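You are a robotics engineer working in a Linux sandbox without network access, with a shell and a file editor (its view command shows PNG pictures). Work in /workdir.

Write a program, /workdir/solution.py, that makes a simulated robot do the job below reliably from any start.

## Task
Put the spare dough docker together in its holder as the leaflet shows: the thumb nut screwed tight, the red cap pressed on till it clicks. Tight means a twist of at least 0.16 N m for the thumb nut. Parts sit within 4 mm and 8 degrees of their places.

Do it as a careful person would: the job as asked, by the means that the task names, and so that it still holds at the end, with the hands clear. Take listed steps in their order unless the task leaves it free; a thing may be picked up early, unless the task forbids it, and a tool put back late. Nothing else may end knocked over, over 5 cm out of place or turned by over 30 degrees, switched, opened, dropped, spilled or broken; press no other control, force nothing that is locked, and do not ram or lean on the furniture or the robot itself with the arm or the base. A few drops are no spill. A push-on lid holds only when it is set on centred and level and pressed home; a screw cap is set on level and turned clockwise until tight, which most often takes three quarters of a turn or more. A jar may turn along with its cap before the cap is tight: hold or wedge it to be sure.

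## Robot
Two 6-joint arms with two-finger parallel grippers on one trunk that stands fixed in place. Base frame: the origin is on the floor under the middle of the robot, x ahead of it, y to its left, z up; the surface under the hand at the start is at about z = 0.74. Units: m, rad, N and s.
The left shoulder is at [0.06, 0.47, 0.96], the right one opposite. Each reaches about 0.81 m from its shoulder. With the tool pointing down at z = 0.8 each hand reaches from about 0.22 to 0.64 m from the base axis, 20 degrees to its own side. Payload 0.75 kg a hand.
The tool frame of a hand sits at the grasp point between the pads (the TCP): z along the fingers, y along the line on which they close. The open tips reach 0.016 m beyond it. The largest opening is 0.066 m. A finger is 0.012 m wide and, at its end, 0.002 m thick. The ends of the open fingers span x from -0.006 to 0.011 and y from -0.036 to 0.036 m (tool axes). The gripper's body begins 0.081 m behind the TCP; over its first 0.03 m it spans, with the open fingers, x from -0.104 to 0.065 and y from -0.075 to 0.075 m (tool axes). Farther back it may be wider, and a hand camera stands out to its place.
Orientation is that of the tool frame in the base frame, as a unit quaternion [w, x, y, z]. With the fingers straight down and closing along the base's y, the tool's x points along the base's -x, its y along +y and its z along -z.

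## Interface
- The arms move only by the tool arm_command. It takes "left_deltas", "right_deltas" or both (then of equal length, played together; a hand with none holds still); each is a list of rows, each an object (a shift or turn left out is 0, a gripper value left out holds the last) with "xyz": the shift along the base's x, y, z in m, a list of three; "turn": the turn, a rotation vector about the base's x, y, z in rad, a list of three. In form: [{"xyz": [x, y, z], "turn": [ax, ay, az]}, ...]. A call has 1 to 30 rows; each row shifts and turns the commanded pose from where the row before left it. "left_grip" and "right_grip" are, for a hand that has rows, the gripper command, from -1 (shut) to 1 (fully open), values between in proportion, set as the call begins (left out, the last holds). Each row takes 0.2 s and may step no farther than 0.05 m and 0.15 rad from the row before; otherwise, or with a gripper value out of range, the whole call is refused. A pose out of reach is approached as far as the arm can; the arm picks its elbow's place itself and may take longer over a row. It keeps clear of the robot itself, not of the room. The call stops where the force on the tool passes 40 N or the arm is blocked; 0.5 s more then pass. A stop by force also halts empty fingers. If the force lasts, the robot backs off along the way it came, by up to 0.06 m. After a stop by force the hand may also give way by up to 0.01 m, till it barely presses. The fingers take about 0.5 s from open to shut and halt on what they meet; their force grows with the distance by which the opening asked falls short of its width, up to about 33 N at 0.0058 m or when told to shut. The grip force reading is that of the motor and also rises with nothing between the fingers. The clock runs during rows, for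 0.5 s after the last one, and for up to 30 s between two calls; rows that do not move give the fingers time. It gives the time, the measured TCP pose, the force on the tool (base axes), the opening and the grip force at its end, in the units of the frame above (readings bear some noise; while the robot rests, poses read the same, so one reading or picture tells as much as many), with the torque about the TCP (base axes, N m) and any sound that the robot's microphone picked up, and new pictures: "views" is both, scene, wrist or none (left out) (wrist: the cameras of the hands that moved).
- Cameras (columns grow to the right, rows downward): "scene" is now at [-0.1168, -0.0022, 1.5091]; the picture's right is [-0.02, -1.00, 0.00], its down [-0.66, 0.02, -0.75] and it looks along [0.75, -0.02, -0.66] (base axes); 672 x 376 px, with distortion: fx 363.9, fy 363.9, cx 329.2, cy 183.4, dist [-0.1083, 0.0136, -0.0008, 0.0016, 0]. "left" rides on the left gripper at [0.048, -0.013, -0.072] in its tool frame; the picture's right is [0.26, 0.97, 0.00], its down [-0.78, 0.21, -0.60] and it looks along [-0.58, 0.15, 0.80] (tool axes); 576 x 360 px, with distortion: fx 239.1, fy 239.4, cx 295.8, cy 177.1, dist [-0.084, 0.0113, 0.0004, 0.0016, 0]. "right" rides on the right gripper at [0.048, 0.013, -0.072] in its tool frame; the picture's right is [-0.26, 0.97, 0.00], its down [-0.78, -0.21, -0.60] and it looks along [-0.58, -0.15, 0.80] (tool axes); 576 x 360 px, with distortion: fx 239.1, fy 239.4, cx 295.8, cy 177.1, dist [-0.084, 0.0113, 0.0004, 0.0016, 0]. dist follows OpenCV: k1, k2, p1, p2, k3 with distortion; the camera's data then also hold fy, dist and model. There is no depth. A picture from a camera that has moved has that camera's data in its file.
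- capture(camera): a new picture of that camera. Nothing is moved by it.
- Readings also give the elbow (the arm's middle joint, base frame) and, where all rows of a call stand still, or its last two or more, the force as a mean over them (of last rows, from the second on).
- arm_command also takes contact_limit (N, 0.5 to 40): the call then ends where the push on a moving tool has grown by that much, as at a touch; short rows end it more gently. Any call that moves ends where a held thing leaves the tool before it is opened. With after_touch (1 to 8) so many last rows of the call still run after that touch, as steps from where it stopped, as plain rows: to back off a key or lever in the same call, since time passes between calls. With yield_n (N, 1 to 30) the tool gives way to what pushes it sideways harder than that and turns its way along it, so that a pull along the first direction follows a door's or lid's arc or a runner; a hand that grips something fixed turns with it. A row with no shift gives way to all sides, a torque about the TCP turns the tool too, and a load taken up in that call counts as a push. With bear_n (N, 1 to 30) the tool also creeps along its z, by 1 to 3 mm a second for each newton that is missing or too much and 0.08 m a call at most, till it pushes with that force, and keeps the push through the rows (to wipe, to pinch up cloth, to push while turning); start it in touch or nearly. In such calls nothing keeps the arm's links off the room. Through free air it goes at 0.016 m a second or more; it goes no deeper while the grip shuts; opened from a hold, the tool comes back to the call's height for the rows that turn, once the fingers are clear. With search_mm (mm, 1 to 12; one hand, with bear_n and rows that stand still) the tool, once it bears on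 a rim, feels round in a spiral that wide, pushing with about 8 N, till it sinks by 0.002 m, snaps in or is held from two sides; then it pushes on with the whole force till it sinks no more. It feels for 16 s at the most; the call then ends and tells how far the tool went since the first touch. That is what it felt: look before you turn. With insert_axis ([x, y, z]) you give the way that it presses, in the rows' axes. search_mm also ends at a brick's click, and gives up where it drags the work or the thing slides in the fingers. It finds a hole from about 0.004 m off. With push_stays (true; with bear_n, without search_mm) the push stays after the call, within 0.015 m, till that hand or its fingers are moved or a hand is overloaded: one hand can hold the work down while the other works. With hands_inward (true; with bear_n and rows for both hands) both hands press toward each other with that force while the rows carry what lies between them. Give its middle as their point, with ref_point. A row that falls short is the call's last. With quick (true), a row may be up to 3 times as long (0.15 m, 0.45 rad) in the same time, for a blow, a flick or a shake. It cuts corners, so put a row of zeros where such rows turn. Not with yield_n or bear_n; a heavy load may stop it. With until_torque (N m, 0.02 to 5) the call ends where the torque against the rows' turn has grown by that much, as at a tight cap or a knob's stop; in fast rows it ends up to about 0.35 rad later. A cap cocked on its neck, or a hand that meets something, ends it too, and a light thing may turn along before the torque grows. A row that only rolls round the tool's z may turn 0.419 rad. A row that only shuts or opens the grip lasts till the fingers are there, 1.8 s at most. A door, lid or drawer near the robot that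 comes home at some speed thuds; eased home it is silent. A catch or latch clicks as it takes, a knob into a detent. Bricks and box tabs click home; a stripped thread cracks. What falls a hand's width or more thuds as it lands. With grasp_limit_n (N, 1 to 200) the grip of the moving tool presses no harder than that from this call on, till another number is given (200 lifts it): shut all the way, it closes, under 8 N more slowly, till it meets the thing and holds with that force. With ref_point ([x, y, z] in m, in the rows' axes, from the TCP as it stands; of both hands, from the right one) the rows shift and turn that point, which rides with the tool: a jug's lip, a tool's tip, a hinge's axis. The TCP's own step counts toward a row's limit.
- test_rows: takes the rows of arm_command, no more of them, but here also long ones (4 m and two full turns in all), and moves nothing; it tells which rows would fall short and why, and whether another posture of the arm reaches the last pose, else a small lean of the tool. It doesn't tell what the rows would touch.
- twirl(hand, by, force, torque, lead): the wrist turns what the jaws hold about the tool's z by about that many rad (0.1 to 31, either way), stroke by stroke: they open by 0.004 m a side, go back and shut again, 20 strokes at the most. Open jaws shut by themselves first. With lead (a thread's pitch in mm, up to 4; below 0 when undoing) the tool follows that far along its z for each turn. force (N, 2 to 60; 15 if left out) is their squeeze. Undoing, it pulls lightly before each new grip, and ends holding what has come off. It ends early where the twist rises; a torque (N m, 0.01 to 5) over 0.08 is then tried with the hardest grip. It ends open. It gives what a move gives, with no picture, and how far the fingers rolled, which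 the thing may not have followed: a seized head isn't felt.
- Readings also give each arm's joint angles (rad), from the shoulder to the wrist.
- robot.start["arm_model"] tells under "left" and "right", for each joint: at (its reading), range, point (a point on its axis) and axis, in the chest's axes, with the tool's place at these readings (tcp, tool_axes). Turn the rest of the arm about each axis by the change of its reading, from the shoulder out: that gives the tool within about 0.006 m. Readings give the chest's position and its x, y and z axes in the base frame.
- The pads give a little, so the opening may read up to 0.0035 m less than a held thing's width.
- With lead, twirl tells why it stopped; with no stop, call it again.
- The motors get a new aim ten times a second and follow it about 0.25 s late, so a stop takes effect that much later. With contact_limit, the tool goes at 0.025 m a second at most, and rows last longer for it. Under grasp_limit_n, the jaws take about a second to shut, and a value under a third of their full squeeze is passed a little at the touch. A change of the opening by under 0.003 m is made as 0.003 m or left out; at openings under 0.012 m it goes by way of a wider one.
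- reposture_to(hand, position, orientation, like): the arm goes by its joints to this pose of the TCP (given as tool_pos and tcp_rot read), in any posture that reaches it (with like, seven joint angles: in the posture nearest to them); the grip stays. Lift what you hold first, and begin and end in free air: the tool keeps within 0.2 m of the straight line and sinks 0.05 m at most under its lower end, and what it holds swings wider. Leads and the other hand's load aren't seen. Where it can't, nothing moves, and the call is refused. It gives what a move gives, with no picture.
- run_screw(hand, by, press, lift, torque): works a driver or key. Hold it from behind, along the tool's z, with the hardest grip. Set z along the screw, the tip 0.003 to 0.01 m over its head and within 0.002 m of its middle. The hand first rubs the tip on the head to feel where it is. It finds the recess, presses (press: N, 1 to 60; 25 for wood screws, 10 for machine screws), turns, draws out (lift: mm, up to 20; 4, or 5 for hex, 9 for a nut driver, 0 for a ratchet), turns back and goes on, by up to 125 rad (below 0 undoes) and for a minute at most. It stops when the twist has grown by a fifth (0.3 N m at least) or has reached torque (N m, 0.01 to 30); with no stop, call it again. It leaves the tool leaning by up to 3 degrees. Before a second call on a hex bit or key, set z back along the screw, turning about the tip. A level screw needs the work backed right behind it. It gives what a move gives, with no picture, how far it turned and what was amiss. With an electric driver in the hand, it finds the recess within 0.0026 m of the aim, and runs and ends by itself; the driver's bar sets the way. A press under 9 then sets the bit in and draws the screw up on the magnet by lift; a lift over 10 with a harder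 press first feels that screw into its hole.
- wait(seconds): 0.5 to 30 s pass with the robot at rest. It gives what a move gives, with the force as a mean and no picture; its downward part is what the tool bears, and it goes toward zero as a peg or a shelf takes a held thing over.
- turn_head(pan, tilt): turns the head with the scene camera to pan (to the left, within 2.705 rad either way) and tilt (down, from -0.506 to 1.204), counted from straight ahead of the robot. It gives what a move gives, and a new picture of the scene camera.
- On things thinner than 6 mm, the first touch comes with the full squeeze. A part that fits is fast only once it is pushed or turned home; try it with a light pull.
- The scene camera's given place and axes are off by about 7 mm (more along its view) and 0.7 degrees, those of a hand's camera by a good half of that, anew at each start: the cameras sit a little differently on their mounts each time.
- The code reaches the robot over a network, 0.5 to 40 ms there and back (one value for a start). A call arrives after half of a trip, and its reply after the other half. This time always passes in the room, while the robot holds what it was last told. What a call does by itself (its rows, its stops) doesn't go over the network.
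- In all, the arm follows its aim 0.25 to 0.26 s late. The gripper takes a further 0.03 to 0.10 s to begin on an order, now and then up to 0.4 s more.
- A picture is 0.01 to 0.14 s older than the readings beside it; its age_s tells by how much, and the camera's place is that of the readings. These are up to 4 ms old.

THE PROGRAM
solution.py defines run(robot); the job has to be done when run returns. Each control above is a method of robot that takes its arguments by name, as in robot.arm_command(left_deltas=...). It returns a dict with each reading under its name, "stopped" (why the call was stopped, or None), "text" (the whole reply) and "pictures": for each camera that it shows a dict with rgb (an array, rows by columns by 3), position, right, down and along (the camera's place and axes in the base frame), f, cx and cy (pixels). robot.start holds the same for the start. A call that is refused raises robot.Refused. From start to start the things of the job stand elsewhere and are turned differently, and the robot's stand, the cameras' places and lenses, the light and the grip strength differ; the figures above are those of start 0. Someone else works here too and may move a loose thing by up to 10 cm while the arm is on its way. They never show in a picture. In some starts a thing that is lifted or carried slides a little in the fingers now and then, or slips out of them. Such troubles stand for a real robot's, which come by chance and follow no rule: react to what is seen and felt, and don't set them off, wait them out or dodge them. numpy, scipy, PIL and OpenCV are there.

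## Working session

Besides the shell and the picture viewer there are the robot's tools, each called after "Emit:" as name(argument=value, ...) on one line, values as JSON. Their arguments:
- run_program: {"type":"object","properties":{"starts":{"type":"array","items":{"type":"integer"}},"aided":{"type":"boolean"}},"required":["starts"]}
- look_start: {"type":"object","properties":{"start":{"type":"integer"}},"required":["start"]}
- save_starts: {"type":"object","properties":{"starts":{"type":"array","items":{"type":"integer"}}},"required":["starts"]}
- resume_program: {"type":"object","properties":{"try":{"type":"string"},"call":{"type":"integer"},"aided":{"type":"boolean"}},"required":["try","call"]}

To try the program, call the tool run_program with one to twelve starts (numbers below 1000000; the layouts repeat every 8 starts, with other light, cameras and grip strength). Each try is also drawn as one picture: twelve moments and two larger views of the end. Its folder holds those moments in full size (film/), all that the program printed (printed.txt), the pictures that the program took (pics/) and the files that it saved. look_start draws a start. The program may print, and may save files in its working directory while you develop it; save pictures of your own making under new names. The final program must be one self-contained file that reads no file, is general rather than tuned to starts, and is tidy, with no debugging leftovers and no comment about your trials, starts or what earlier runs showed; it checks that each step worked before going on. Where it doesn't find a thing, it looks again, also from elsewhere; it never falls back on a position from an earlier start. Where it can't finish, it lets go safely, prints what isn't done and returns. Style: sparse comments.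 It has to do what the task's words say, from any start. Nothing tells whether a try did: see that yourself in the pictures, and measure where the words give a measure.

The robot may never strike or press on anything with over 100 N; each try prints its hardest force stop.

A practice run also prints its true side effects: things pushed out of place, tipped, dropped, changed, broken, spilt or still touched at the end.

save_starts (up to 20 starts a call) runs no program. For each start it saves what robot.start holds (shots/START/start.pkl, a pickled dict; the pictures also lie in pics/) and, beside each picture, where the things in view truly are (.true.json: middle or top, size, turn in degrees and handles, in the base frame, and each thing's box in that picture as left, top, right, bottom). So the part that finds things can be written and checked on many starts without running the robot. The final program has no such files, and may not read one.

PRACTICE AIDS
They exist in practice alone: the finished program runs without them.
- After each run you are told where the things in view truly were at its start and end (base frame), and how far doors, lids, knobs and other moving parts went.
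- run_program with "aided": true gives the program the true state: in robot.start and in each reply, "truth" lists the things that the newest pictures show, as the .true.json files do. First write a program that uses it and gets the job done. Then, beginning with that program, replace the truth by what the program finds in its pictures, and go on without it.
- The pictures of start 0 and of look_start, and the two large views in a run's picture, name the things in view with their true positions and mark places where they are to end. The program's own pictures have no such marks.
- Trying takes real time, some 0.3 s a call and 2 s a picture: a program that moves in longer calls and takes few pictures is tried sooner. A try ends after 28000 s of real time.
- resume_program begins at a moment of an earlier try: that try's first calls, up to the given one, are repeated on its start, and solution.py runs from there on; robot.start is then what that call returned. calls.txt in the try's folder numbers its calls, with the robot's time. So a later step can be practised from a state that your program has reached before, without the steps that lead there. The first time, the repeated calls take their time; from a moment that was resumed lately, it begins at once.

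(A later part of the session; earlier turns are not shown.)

View /tmp/m.png

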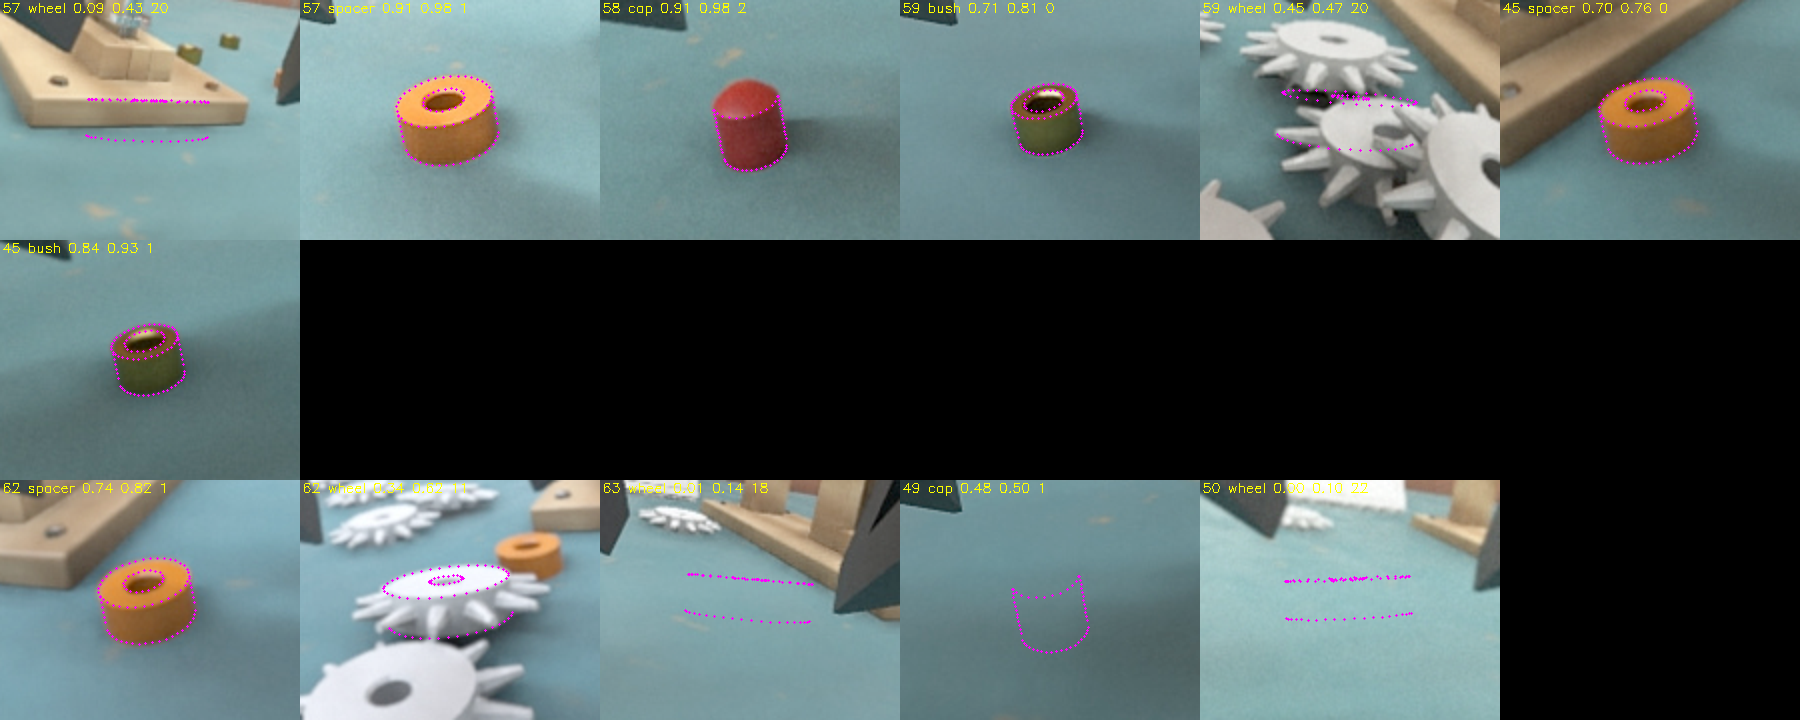

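```bash
cd /workdir; ls; wc -l src/*.py
```

```text
bak
build.py
dev
pics
runs
shots
solution.py
src
start0
   98 src/00_head.py
   64 src/10_chain.py
  215 src/20_view.py
  272 src/30_survey.py
  177 src/40_arm.py
  136 src/50_plan.py
  423 src/60_job.py
 1385 total
```

```bash
cd /workdir; cat src/00_head.py src/10_chain.py src/20_view.py
```

```text
"""Assembles the dough docker: bush, wheels and spacers, bush, thumb nut, cap."""
from collections import namedtuple
from contextlib import suppress

import cv2
import numpy as np
from scipy.ndimage import map_coordinates
from scipy.optimize import least_squares
from scipy.spatial.transform import Rotation

deg = np.radians
norm = np.linalg.norm
UP = np.array([0., 0., 1.])
TABLE = 0.74
AXLE_RADIUS, AXLE_TOP, THREAD = .004, TABLE + .184, .024
TIGHT = .16
TILT, STEEP = deg(49), deg(-15)
HIGH = AXLE_TOP + .065
PLATE_TOP, COLLAR, HANDLE_LEVEL = TABLE + .01, TABLE + .0355, TABLE + .098
PLATE_HALVES = np.array([.1105, .045])
PITCH, NUT_RESTS, NUT_SEAT, CAP_SEAT = .00125, AXLE_TOP - .0105, AXLE_TOP - .018, AXLE_TOP - .0005
FINE = (2, 1.2, .8, .8)  # how many pixels a close fit looks for edges, round by round
CORNER = np.array([.0086, 0, .016])  # the fingertips' lower corner, in tool axes

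Shape = namedtuple('Shape', 'radius height wall bore extent')
SHAPES = {
    'bush': Shape(.0079, .009, .009, .0048, .008),
    'wheel': Shape(.0176, .010, .010, .0048, .028),
    'spacer': Shape(.0109, .009, .009, .0048, .011),
    'nut': Shape(.015, .012, .012, .0043, .015),
    'cap': Shape(.0076, .016, .013, 0., .008),
}
Blob = namedtuple('Blob', 'kind pixel place')
Part = namedtuple('Part', 'kind place phase axis', defaults=(0, UP))
Hold = namedtuple('Hold', 'kind centre tilt')  # centre in tool axes; the tool's tilt that holds it level
ORDER = ['bush'] + ['wheel', 'spacer'] * 5 + ['wheel', 'bush', 'nut', 'cap']


class Trouble(Exception):
    """The job cannot go on."""


class Setback(Exception):
    """A step failed and may be tried again."""


def unit(v):
    return np.asarray(v, float) / max(norm(v), 1e-12)


def turn(v):
    return cv2.Rodrigues(np.asarray(v, float))[0]


def rotvec(R):
    return Rotation.from_matrix(R).as_rotvec()


def heading(angle):
    return np.array([np.cos(angle), np.sin(angle), 0.])


def bearing(v):
    return np.arctan2(v[1], v[0])


def wrap(angle, period=2 * np.pi):
    return (angle + period / 2) % period - period / 2


def grid(*axes):
    return np.stack(np.meshgrid(*axes, indexing='ij'), -1).reshape(-1, len(axes))


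def ring(angles, axis=UP):
    """Unit vectors at these bearings, leaning with the axis."""
    return np.array([heading(angle) for angle in angles]) @ turn(np.cross(axis, UP))


def rectangle(middle, azimuth, halves):
    """Its corners, counterclockwise."""
    return middle + np.array([[1, 1, 0], [-1, 1, 0], [-1, -1, 0], [1, -1, 0]]) * [*halves, 0] @ turn(-azimuth * UP)


def half_height(kind, axis):
    """How far a part's centre is above its lowest point."""
    return SHAPES[kind].radius * norm(axis[:2]) + SHAPES[kind].height / 2 * abs(axis[2])


def toppled(part):
    return part.axis[2] < .5


def attitude(azimuth, tilt):
    """Tool axes with the fingers leaning by tilt from straight down toward azimuth."""
    return turn(azimuth * UP) @ turn([0, -tilt, 0]) @ np.diag([-1., 1., -1.])


def camera_pose(picture):
    axes = Rotation.from_matrix([picture['right'], picture['down'], picture['along']]).as_matrix().T
    return np.array(picture['position'], float), axes


class Chain:
    """Kinematics of one arm, with the calibration of its joints and its camera."""
    JOINTS = [0, 1, 3, 4, 5, 6]

    def __init__(self, start, side):
        model = {k: np.array(v) for k, v in start['arm_model'][side].items()
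                 if k in ('at', 'range', 'point', 'axis', 'tcp', 'tool_axes')}
        chest = np.array(start['chest position'])
        self.side = side
        self.at, self.limits = model['at'][self.JOINTS], model['range'][self.JOINTS]
        self.points = model['point'][self.JOINTS] + chest
        self.axes = np.array([unit(a) for a in model['axis'][self.JOINTS]])
        self.tcp = model['tcp'] + chest
        self.tool = Rotation.from_matrix(model['tool_axes'].T).as_matrix()
        self.shoulder = np.r_[self.points[0, :2], self.points[1, 2]]
        (p, R), (place, axes) = self.read_pose(start), camera_pose(start['pictures'][side])
        self.mount = R.T @ (place - p), R.T @ axes
        self.errors = np.zeros(14)  # joint zeros, camera turn, camera shift, lean of the arm's foot

    def forward(self, q):
        """Tool place, tool axes and Jacobian."""
        R, t, axes, points = np.eye(3), np.zeros(3), [], []
        for axis, point, angle in zip(self.axes, self.points, q - self.at):
            axes.append(R @ axis)
            points.append(R @ point + t)
            R = R @ turn(axis * angle)
            t = points[-1] - R @ point
        p, axes = R @ self.tcp + t, np.array(axes)
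        return p, R @ self.tool, np.vstack([np.cross(axes, p - np.array(points)).T, axes.T])

    def true(self, q):
        (p, R, J), lean = self.forward(q + self.errors[:6]), turn([*self.errors[12:], 0])
        return self.shoulder + lean @ (p - self.shoulder), lean @ R, np.vstack([lean @ J[:3], lean @ J[3:]])

    def inverse(self, p, R, q):
        """Joint readings that truly put the tool at this pose, or None."""
        scale = np.array([1, 1, 1, .2, .2, .2])
        for _ in range(60):
            place, axes, J = self.true(q)
            miss, J = np.r_[p - place, rotvec(R @ axes.T)] * scale, J * scale[:, None]
            if norm(miss) < 3e-5:
                break
            step = J.T @ np.linalg.solve(J @ J.T + 1e-5 * np.eye(6), miss)
            q = np.clip(q + step / max(1, abs(step).max() / .3), *self.limits.T)
        return q if norm(miss) < 1e-3 else None

    def read_pose(self, reply):
        w, x, y, z = reply[self.side + '_tcp_rot']
        return np.array(reply[self.side + '_tool_pos']), Rotation.from_quat([x, y, z, w]).as_matrix()

    def read_joints(self, reply):
        """The joint readings, refined by the finer pose reading."""
        q = np.array(reply[self.side + '_joint angles'])[self.JOINTS]
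        (p, R), (place, axes, J) = self.read_pose(reply), self.forward(q)
        weight = np.repeat([3, .4], 3)
        miss = np.r_[p - place, rotvec(R @ axes.T)] * weight
        return q + np.linalg.lstsq(np.vstack([J * weight[:, None], np.eye(6)]), np.r_[miss, np.zeros(6)], rcond=None)[0]


class View:
    """A picture and where its camera stood."""

    def __init__(self, picture, chain=None, reply=None):
        self.rgb = picture['rgb']
        self.focal = np.array([picture['f'], picture.get('fy', picture['f'])])
        self.centre = np.array([picture['cx'], picture['cy']])
        self.dist = np.array(picture.get('dist', np.zeros(5)), float)
        self.place, self.axes = camera_pose(picture)
        self.chain = chain
        if chain:
            self.q, self.opening = chain.read_joints(reply), reply[chain.side + '_grip_width']
            self.relocate()

    def relocate(self):
        errors, (shift, axes) = self.chain.errors, self.chain.mount
        self.tcp, self.tool, _ = self.chain.true(self.q)
        self.place = self.tcp + self.tool @ (shift + errors[9:12])
        self.axes = self.tool @ turn(errors[6:9]) @ axes

    def project(self, points):
        local = (np.asarray(points) - self.place) @ self.axes
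        x, y = np.moveaxis(np.clip(local[..., :2] / np.maximum(local[..., 2:], 1e-3), -1.7, 1.7), -1, 0)
        k1, k2, p1, p2, k3 = self.dist
        r = x * x + y * y
        gain = 1 + r * (k1 + r * (k2 + r * k3))
        return self.centre + self.focal * np.stack([x * gain + 2 * p1 * x * y + p2 * (r + 2 * x * x),
                                                    y * gain + 2 * p2 * x * y + p1 * (r + 2 * y * y)], -1)

    def rays(self, pixels):
        flat = (np.reshape(pixels, (-1, 1, 2)) - self.centre) / self.focal
        flat = cv2.undistortPointsIter(flat, np.eye(3), self.dist, None, None, (3, 30, 1e-8))[:, 0]
        rays = np.c_[flat, np.ones(len(flat))] @ self.axes.T
        return rays / norm(rays, axis=1, keepdims=True)

    def on_level(self, pixels, z):
        rays = self.rays(pixels)
        return self.place + rays * (z - self.place[2]) / np.minimum(rays[:, 2:], -1e-3)

    def shows(self, pixels, margin=2):
        return ((pixels >= margin) & (pixels < np.array(self.rgb.shape[1::-1]) - margin)).all(-1)

    def sample(self, image, pixels):
        where = [pixels[..., 1], pixels[..., 0]]
        planes = np.moveaxis(np.atleast_3d(image), 2, 0)
        return np.stack([map_coordinates(p, where, np.float32, order=1, mode='nearest') for p in planes], -1)

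    def colours(self):
        """Redness, blueness and lightness of each pixel, as logarithms relative to the table's."""
        image = np.log(cv2.GaussianBlur(self.rgb.astype(np.float32), (0, 0), .7) + 6)
        tones = np.dstack([image[..., 0] - image[..., 1], image[..., 2] - image[..., 1], image[..., 1]])
        some, table = tones[::3, ::3].reshape(-1, 3), np.array([-.34, .03, 4.95])
        for reach in (.2, .12):
            near = (norm(some[:, :2] - table[:2], axis=1) < reach) & (some[:, 2] > 4.1)
            if near.sum() > 100:
                table = np.median(some[near], 0)
        return np.moveaxis(tones - table.astype(np.float32), 2, 0)

    def masks(self):
        red, blue, light = self.colours()
        grey = (red > .18) & (red < .5) & (abs(blue + .03) < .15)
        return {
            'wheel': grey & (light > -.35),
            'nut': grey & (light < -.5),
            'spacer': (red - blue > 1.12) & (blue < -.3),
            'cap': (red > .66) & (blue > -.2),
            'bush': (blue < -.15) & (light < -.3) & (red > .1) & (red < .7 - .2 * blue),
            'wood': (red > .35) & (red < .75) & (blue < -.2) & (red - blue < 1.2) & (light > -.45),
            'table': np.hypot(red, blue) < .17,
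        }


def outline(kind, centre, axis, eye):
    """Points and tangents along the edges of a part that can be seen from eye."""
    shape = SHAPES[kind]
    sight = eye - centre
    axis = axis if kind == 'cap' or sight @ axis > -.002 else -axis
    front = unit(sight - axis * (sight @ axis))
    side = np.cross(axis, front)
    limb = np.arccos(min(shape.radius / max(sight @ front, 1e-6), .9))
    foot, top = -shape.height / 2, shape.wall - shape.height / 2
    arcs = [(shape.radius, foot, np.linspace(-limb, limb, 22)[1:-1])]
    if shape.bore:
        arcs += [(shape.radius, top, deg(np.arange(5, 360, 10))), (shape.bore, top, deg(np.arange(9, 360, 18)))]
    else:
        arcs += [(shape.radius, top, np.linspace(-limb, limb, 14)[1:-1])]
    points, tangents = [], []
    for radius, level, angles in arcs:
        cos, sin = np.cos(angles)[:, None], np.sin(angles)[:, None]
        points.append(centre + axis * level + radius * (cos * front + sin * side))
        tangents.append(cos * side - sin * front)
    if kind != 'wheel':
        levels = np.linspace(foot, top, 8 if shape.bore else 14)[1:-1, None]
        for angle in (limb, -limb):
            points.append(centre + axis * levels + shape.radius * (np.cos(angle) * front + np.sin(angle) * side))
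            tangents.append(np.tile(axis, (len(levels), 1)))
    return np.vstack(points), np.vstack(tangents)


def axle_outline(tip, eye, length):
    """Points and tangents along the edges of the axle's threaded end."""
    front = unit((eye - tip) * [1, 1, 0])
    side = np.cross(UP, front)
    levels = np.linspace(.002, length - .002, 16)[:, None]
    angles = deg(np.linspace(-50, 50, 6))[:, None]
    arc, along = np.cos(angles) * front + np.sin(angles) * side, np.cos(angles) * side - np.sin(angles) * front
    points = [side * AXLE_RADIUS - UP * levels, -side * AXLE_RADIUS - UP * levels, -.003 * arc, AXLE_RADIUS * arc - length * UP]
    return tip + np.vstack(points), np.vstack([np.tile(UP, (32, 1)), along, along])


def plate_outline(middle, azimuth):
    corners = rectangle(middle, azimuth, PLATE_HALVES)
    runs = np.roll(corners, 1, 0) - corners
    points = corners[:, None] + np.linspace(.05, .95, 10)[:, None] * runs[:, None]
    return points.reshape(-1, 3), np.repeat([unit(run) for run in runs], 10, 0)


def behind_fingers(view, points):
    sights = points + np.linspace(.01, .5, 40)[:, None, None] * (view.place - points)
    x, y, z = np.moveaxis((sights - view.tcp) @ view.tool - CORNER, -1, 0)
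    inside = (z < .0005) & (x < .0005 - .2 * z) & (x > .35 * z - .0105) & (abs(y) > view.opening / 2 - .0004)
    return (inside & (abs(y) < view.opening / 2 + .002 - .445 * z)).any(0)


def fingertip(side, opening):
    """Points and tangents along the outline of a fingertip, in tool axes."""
    origins = CORNER + [[0, opening / 2, 0], [-.01, opening / 2, 0], [0, opening / 2 + .0015, 0]]
    runs = np.array([[-.01, 0, 0], [-.007, .0019, -.02], [.004, .0089, -.02]])
    points = origins[:, None] + np.linspace(.15, .85, 8)[:, None] * runs[:, None]
    return points.reshape(-1, 3) * [1, side, 1], np.repeat([unit(run) for run in runs], 8, 0) * [1, side, 1]


def edge_normals(view, points, tangents):
    pixels = view.project(points)
    along = view.project(points + 1e-4 * tangents) - pixels
    return pixels, along[..., ::-1] * [1, -1] / np.maximum(norm(along, axis=-1, keepdims=True), 1e-9)


def edge_votes(view, points, tangents, shifts, span=1.):
    """How well the outline lies on edges, from 0 to 1, for each of its shifts."""
    pixels, normals = edge_normals(view, points + shifts[:, None], tangents)
    one, other = (view.sample(view.rgb, pixels + k * span * normals) for k in (-1, 1))
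    contrast = norm(one - other, axis=-1) / ((one + other).mean(-1) / 2 + 25)
    return (np.tanh(contrast / .25) * view.shows(pixels)).mean(1)


def edge_profiles(view, points, tangents, reach):
    """Edge strength across each model point, for offsets of up to reach pixels."""
    pixels, normals = edge_normals(view, points, tangents)
    offsets = np.arange(-reach - .75, reach + .76, .25)
    spots = pixels[:, None] + offsets[:, None] * normals[:, None]
    tones = sum(view.sample(view.rgb, spots + k * normals[:, None, ::-1] * [1, -1]) for k in (-.6, .6)) / 2
    strength = norm(tones[:, 6:] - tones[:, :-6], axis=2) * view.shows(pixels)[:, None]
    return pixels, normals, offsets[3:-3], strength, tones.mean((1, 2))


def fit_edges(views, model, start, spread, reaches=(3, 2, 1.2, .8, .8)):
    """Pulls model(x, view) onto the pictures' edges. Gives x and the share of its points that lie on one."""
    start, spread = np.array(start, float), np.array(spread, float)
    x = start.copy()
    for reach in reaches:
        rows, misses, hits = [np.eye(len(x))], [(start - x) / spread], []
        for view in views:
            pixels, normals, offsets, strength, level = edge_profiles(view, *model(x, view), 2 * reach)
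            left, mid, right = strength[:, :-2], strength[:, 1:-1], strength[:, 2:]
            merit = mid * (mid >= left) * (mid > right) * np.exp(-.5 * (offsets[1:-1] / reach) ** 2)
            best = np.arange(len(merit)), merit.argmax(1)
            bend = np.maximum(2 * mid[best] - left[best] - right[best], 1e-6)
            miss = offsets[1:-1][best[1]] + np.clip((right[best] - left[best]) / bend, -1, 1) / 8
            contrast = mid[best] * (merit[best] > 0) / (level + 25)
            weight = np.clip(contrast / .25, 0, 1) / (1 + (miss / (.6 * reach)) ** 2) ** .5 / .8
            slopes = [((view.project(model(x + d, view)[0]) - pixels) * normals).sum(1) * 100
                      for d in np.diag(spread) / 100]
            rows.append(np.array(slopes).T * weight[:, None])
            misses.append(miss * weight)
            hits.append((contrast > .1) & (abs(miss) < .8))
        x = x + spread * np.linalg.lstsq(np.vstack(rows), np.concatenate(misses), rcond=None)[0]
    return x, np.concatenate(hits).mean()


def fit_lying(views, kind, guess, level=TABLE, slack=(.01, .01, 1e-5)):
    """Centre of a part that lies flat near guess, and how well it fits."""
    start = np.r_[guess[:2], level + SHAPES[kind].height / 2]
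    return fit_edges(views, lambda x, view: outline(kind, x, UP, view.place), start, slack)


def find_blobs(view):
    """Patches of a part's colour and size with table around them."""
    masks, found = view.masks(), []
    for kind, shape in SHAPES.items():
        mask = cv2.morphologyEx(masks[kind].astype(np.uint8), cv2.MORPH_CLOSE, np.ones((3, 3), np.uint8))
        _, labels, stats, _ = cv2.connectedComponentsWithStats(mask)
        for label, (x, y, w, h, area) in enumerate(stats):
            if label == 0 or not 8 <= area < 20000 or not view.shows(np.array([[x, y], [x + w, y + h]]), 3).all():
                continue
            hull = cv2.convexHull(cv2.findNonZero((labels[y:y + h, x:x + w] == label).astype(np.uint8)) + [x, y])
            moments = cv2.moments(hull)
            if moments['m00'] < 3:
                continue
            pixel = np.array([moments['m10'], moments['m01']]) / moments['m00']
            place = view.on_level(pixel, TABLE + shape.height / 2)[0]
            if not (.15 < place[0] < 1 and abs(place[1]) < .75 and unit(view.place - place)[2] > .25):
                continue
            rim = ring(deg(np.arange(0, 360, 15)))
            body = np.vstack([rim * shape.radius + UP * z * shape.height for z in (-.5, .4)] + [rim * shape.extent * .9])
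            model = cv2.convexHull(view.project(place + body).astype(np.float32))
            size = (moments['m00'] + cv2.arcLength(hull, True) / 2) / cv2.contourArea(model)
            length = cv2.minEnclosingCircle(hull)[1] / cv2.minEnclosingCircle(model)[1]
            around = pixel + (model[:, 0] - pixel) * (1.3 + 3 / cv2.minEnclosingCircle(model)[1])
            solid = area > .4 * moments['m00']
            if solid and .4 < size < 1.7 and length < 1.4 and view.sample(masks['table'], around).mean() > .45:
                found.append(Blob(kind, pixel, place))
    return found
```

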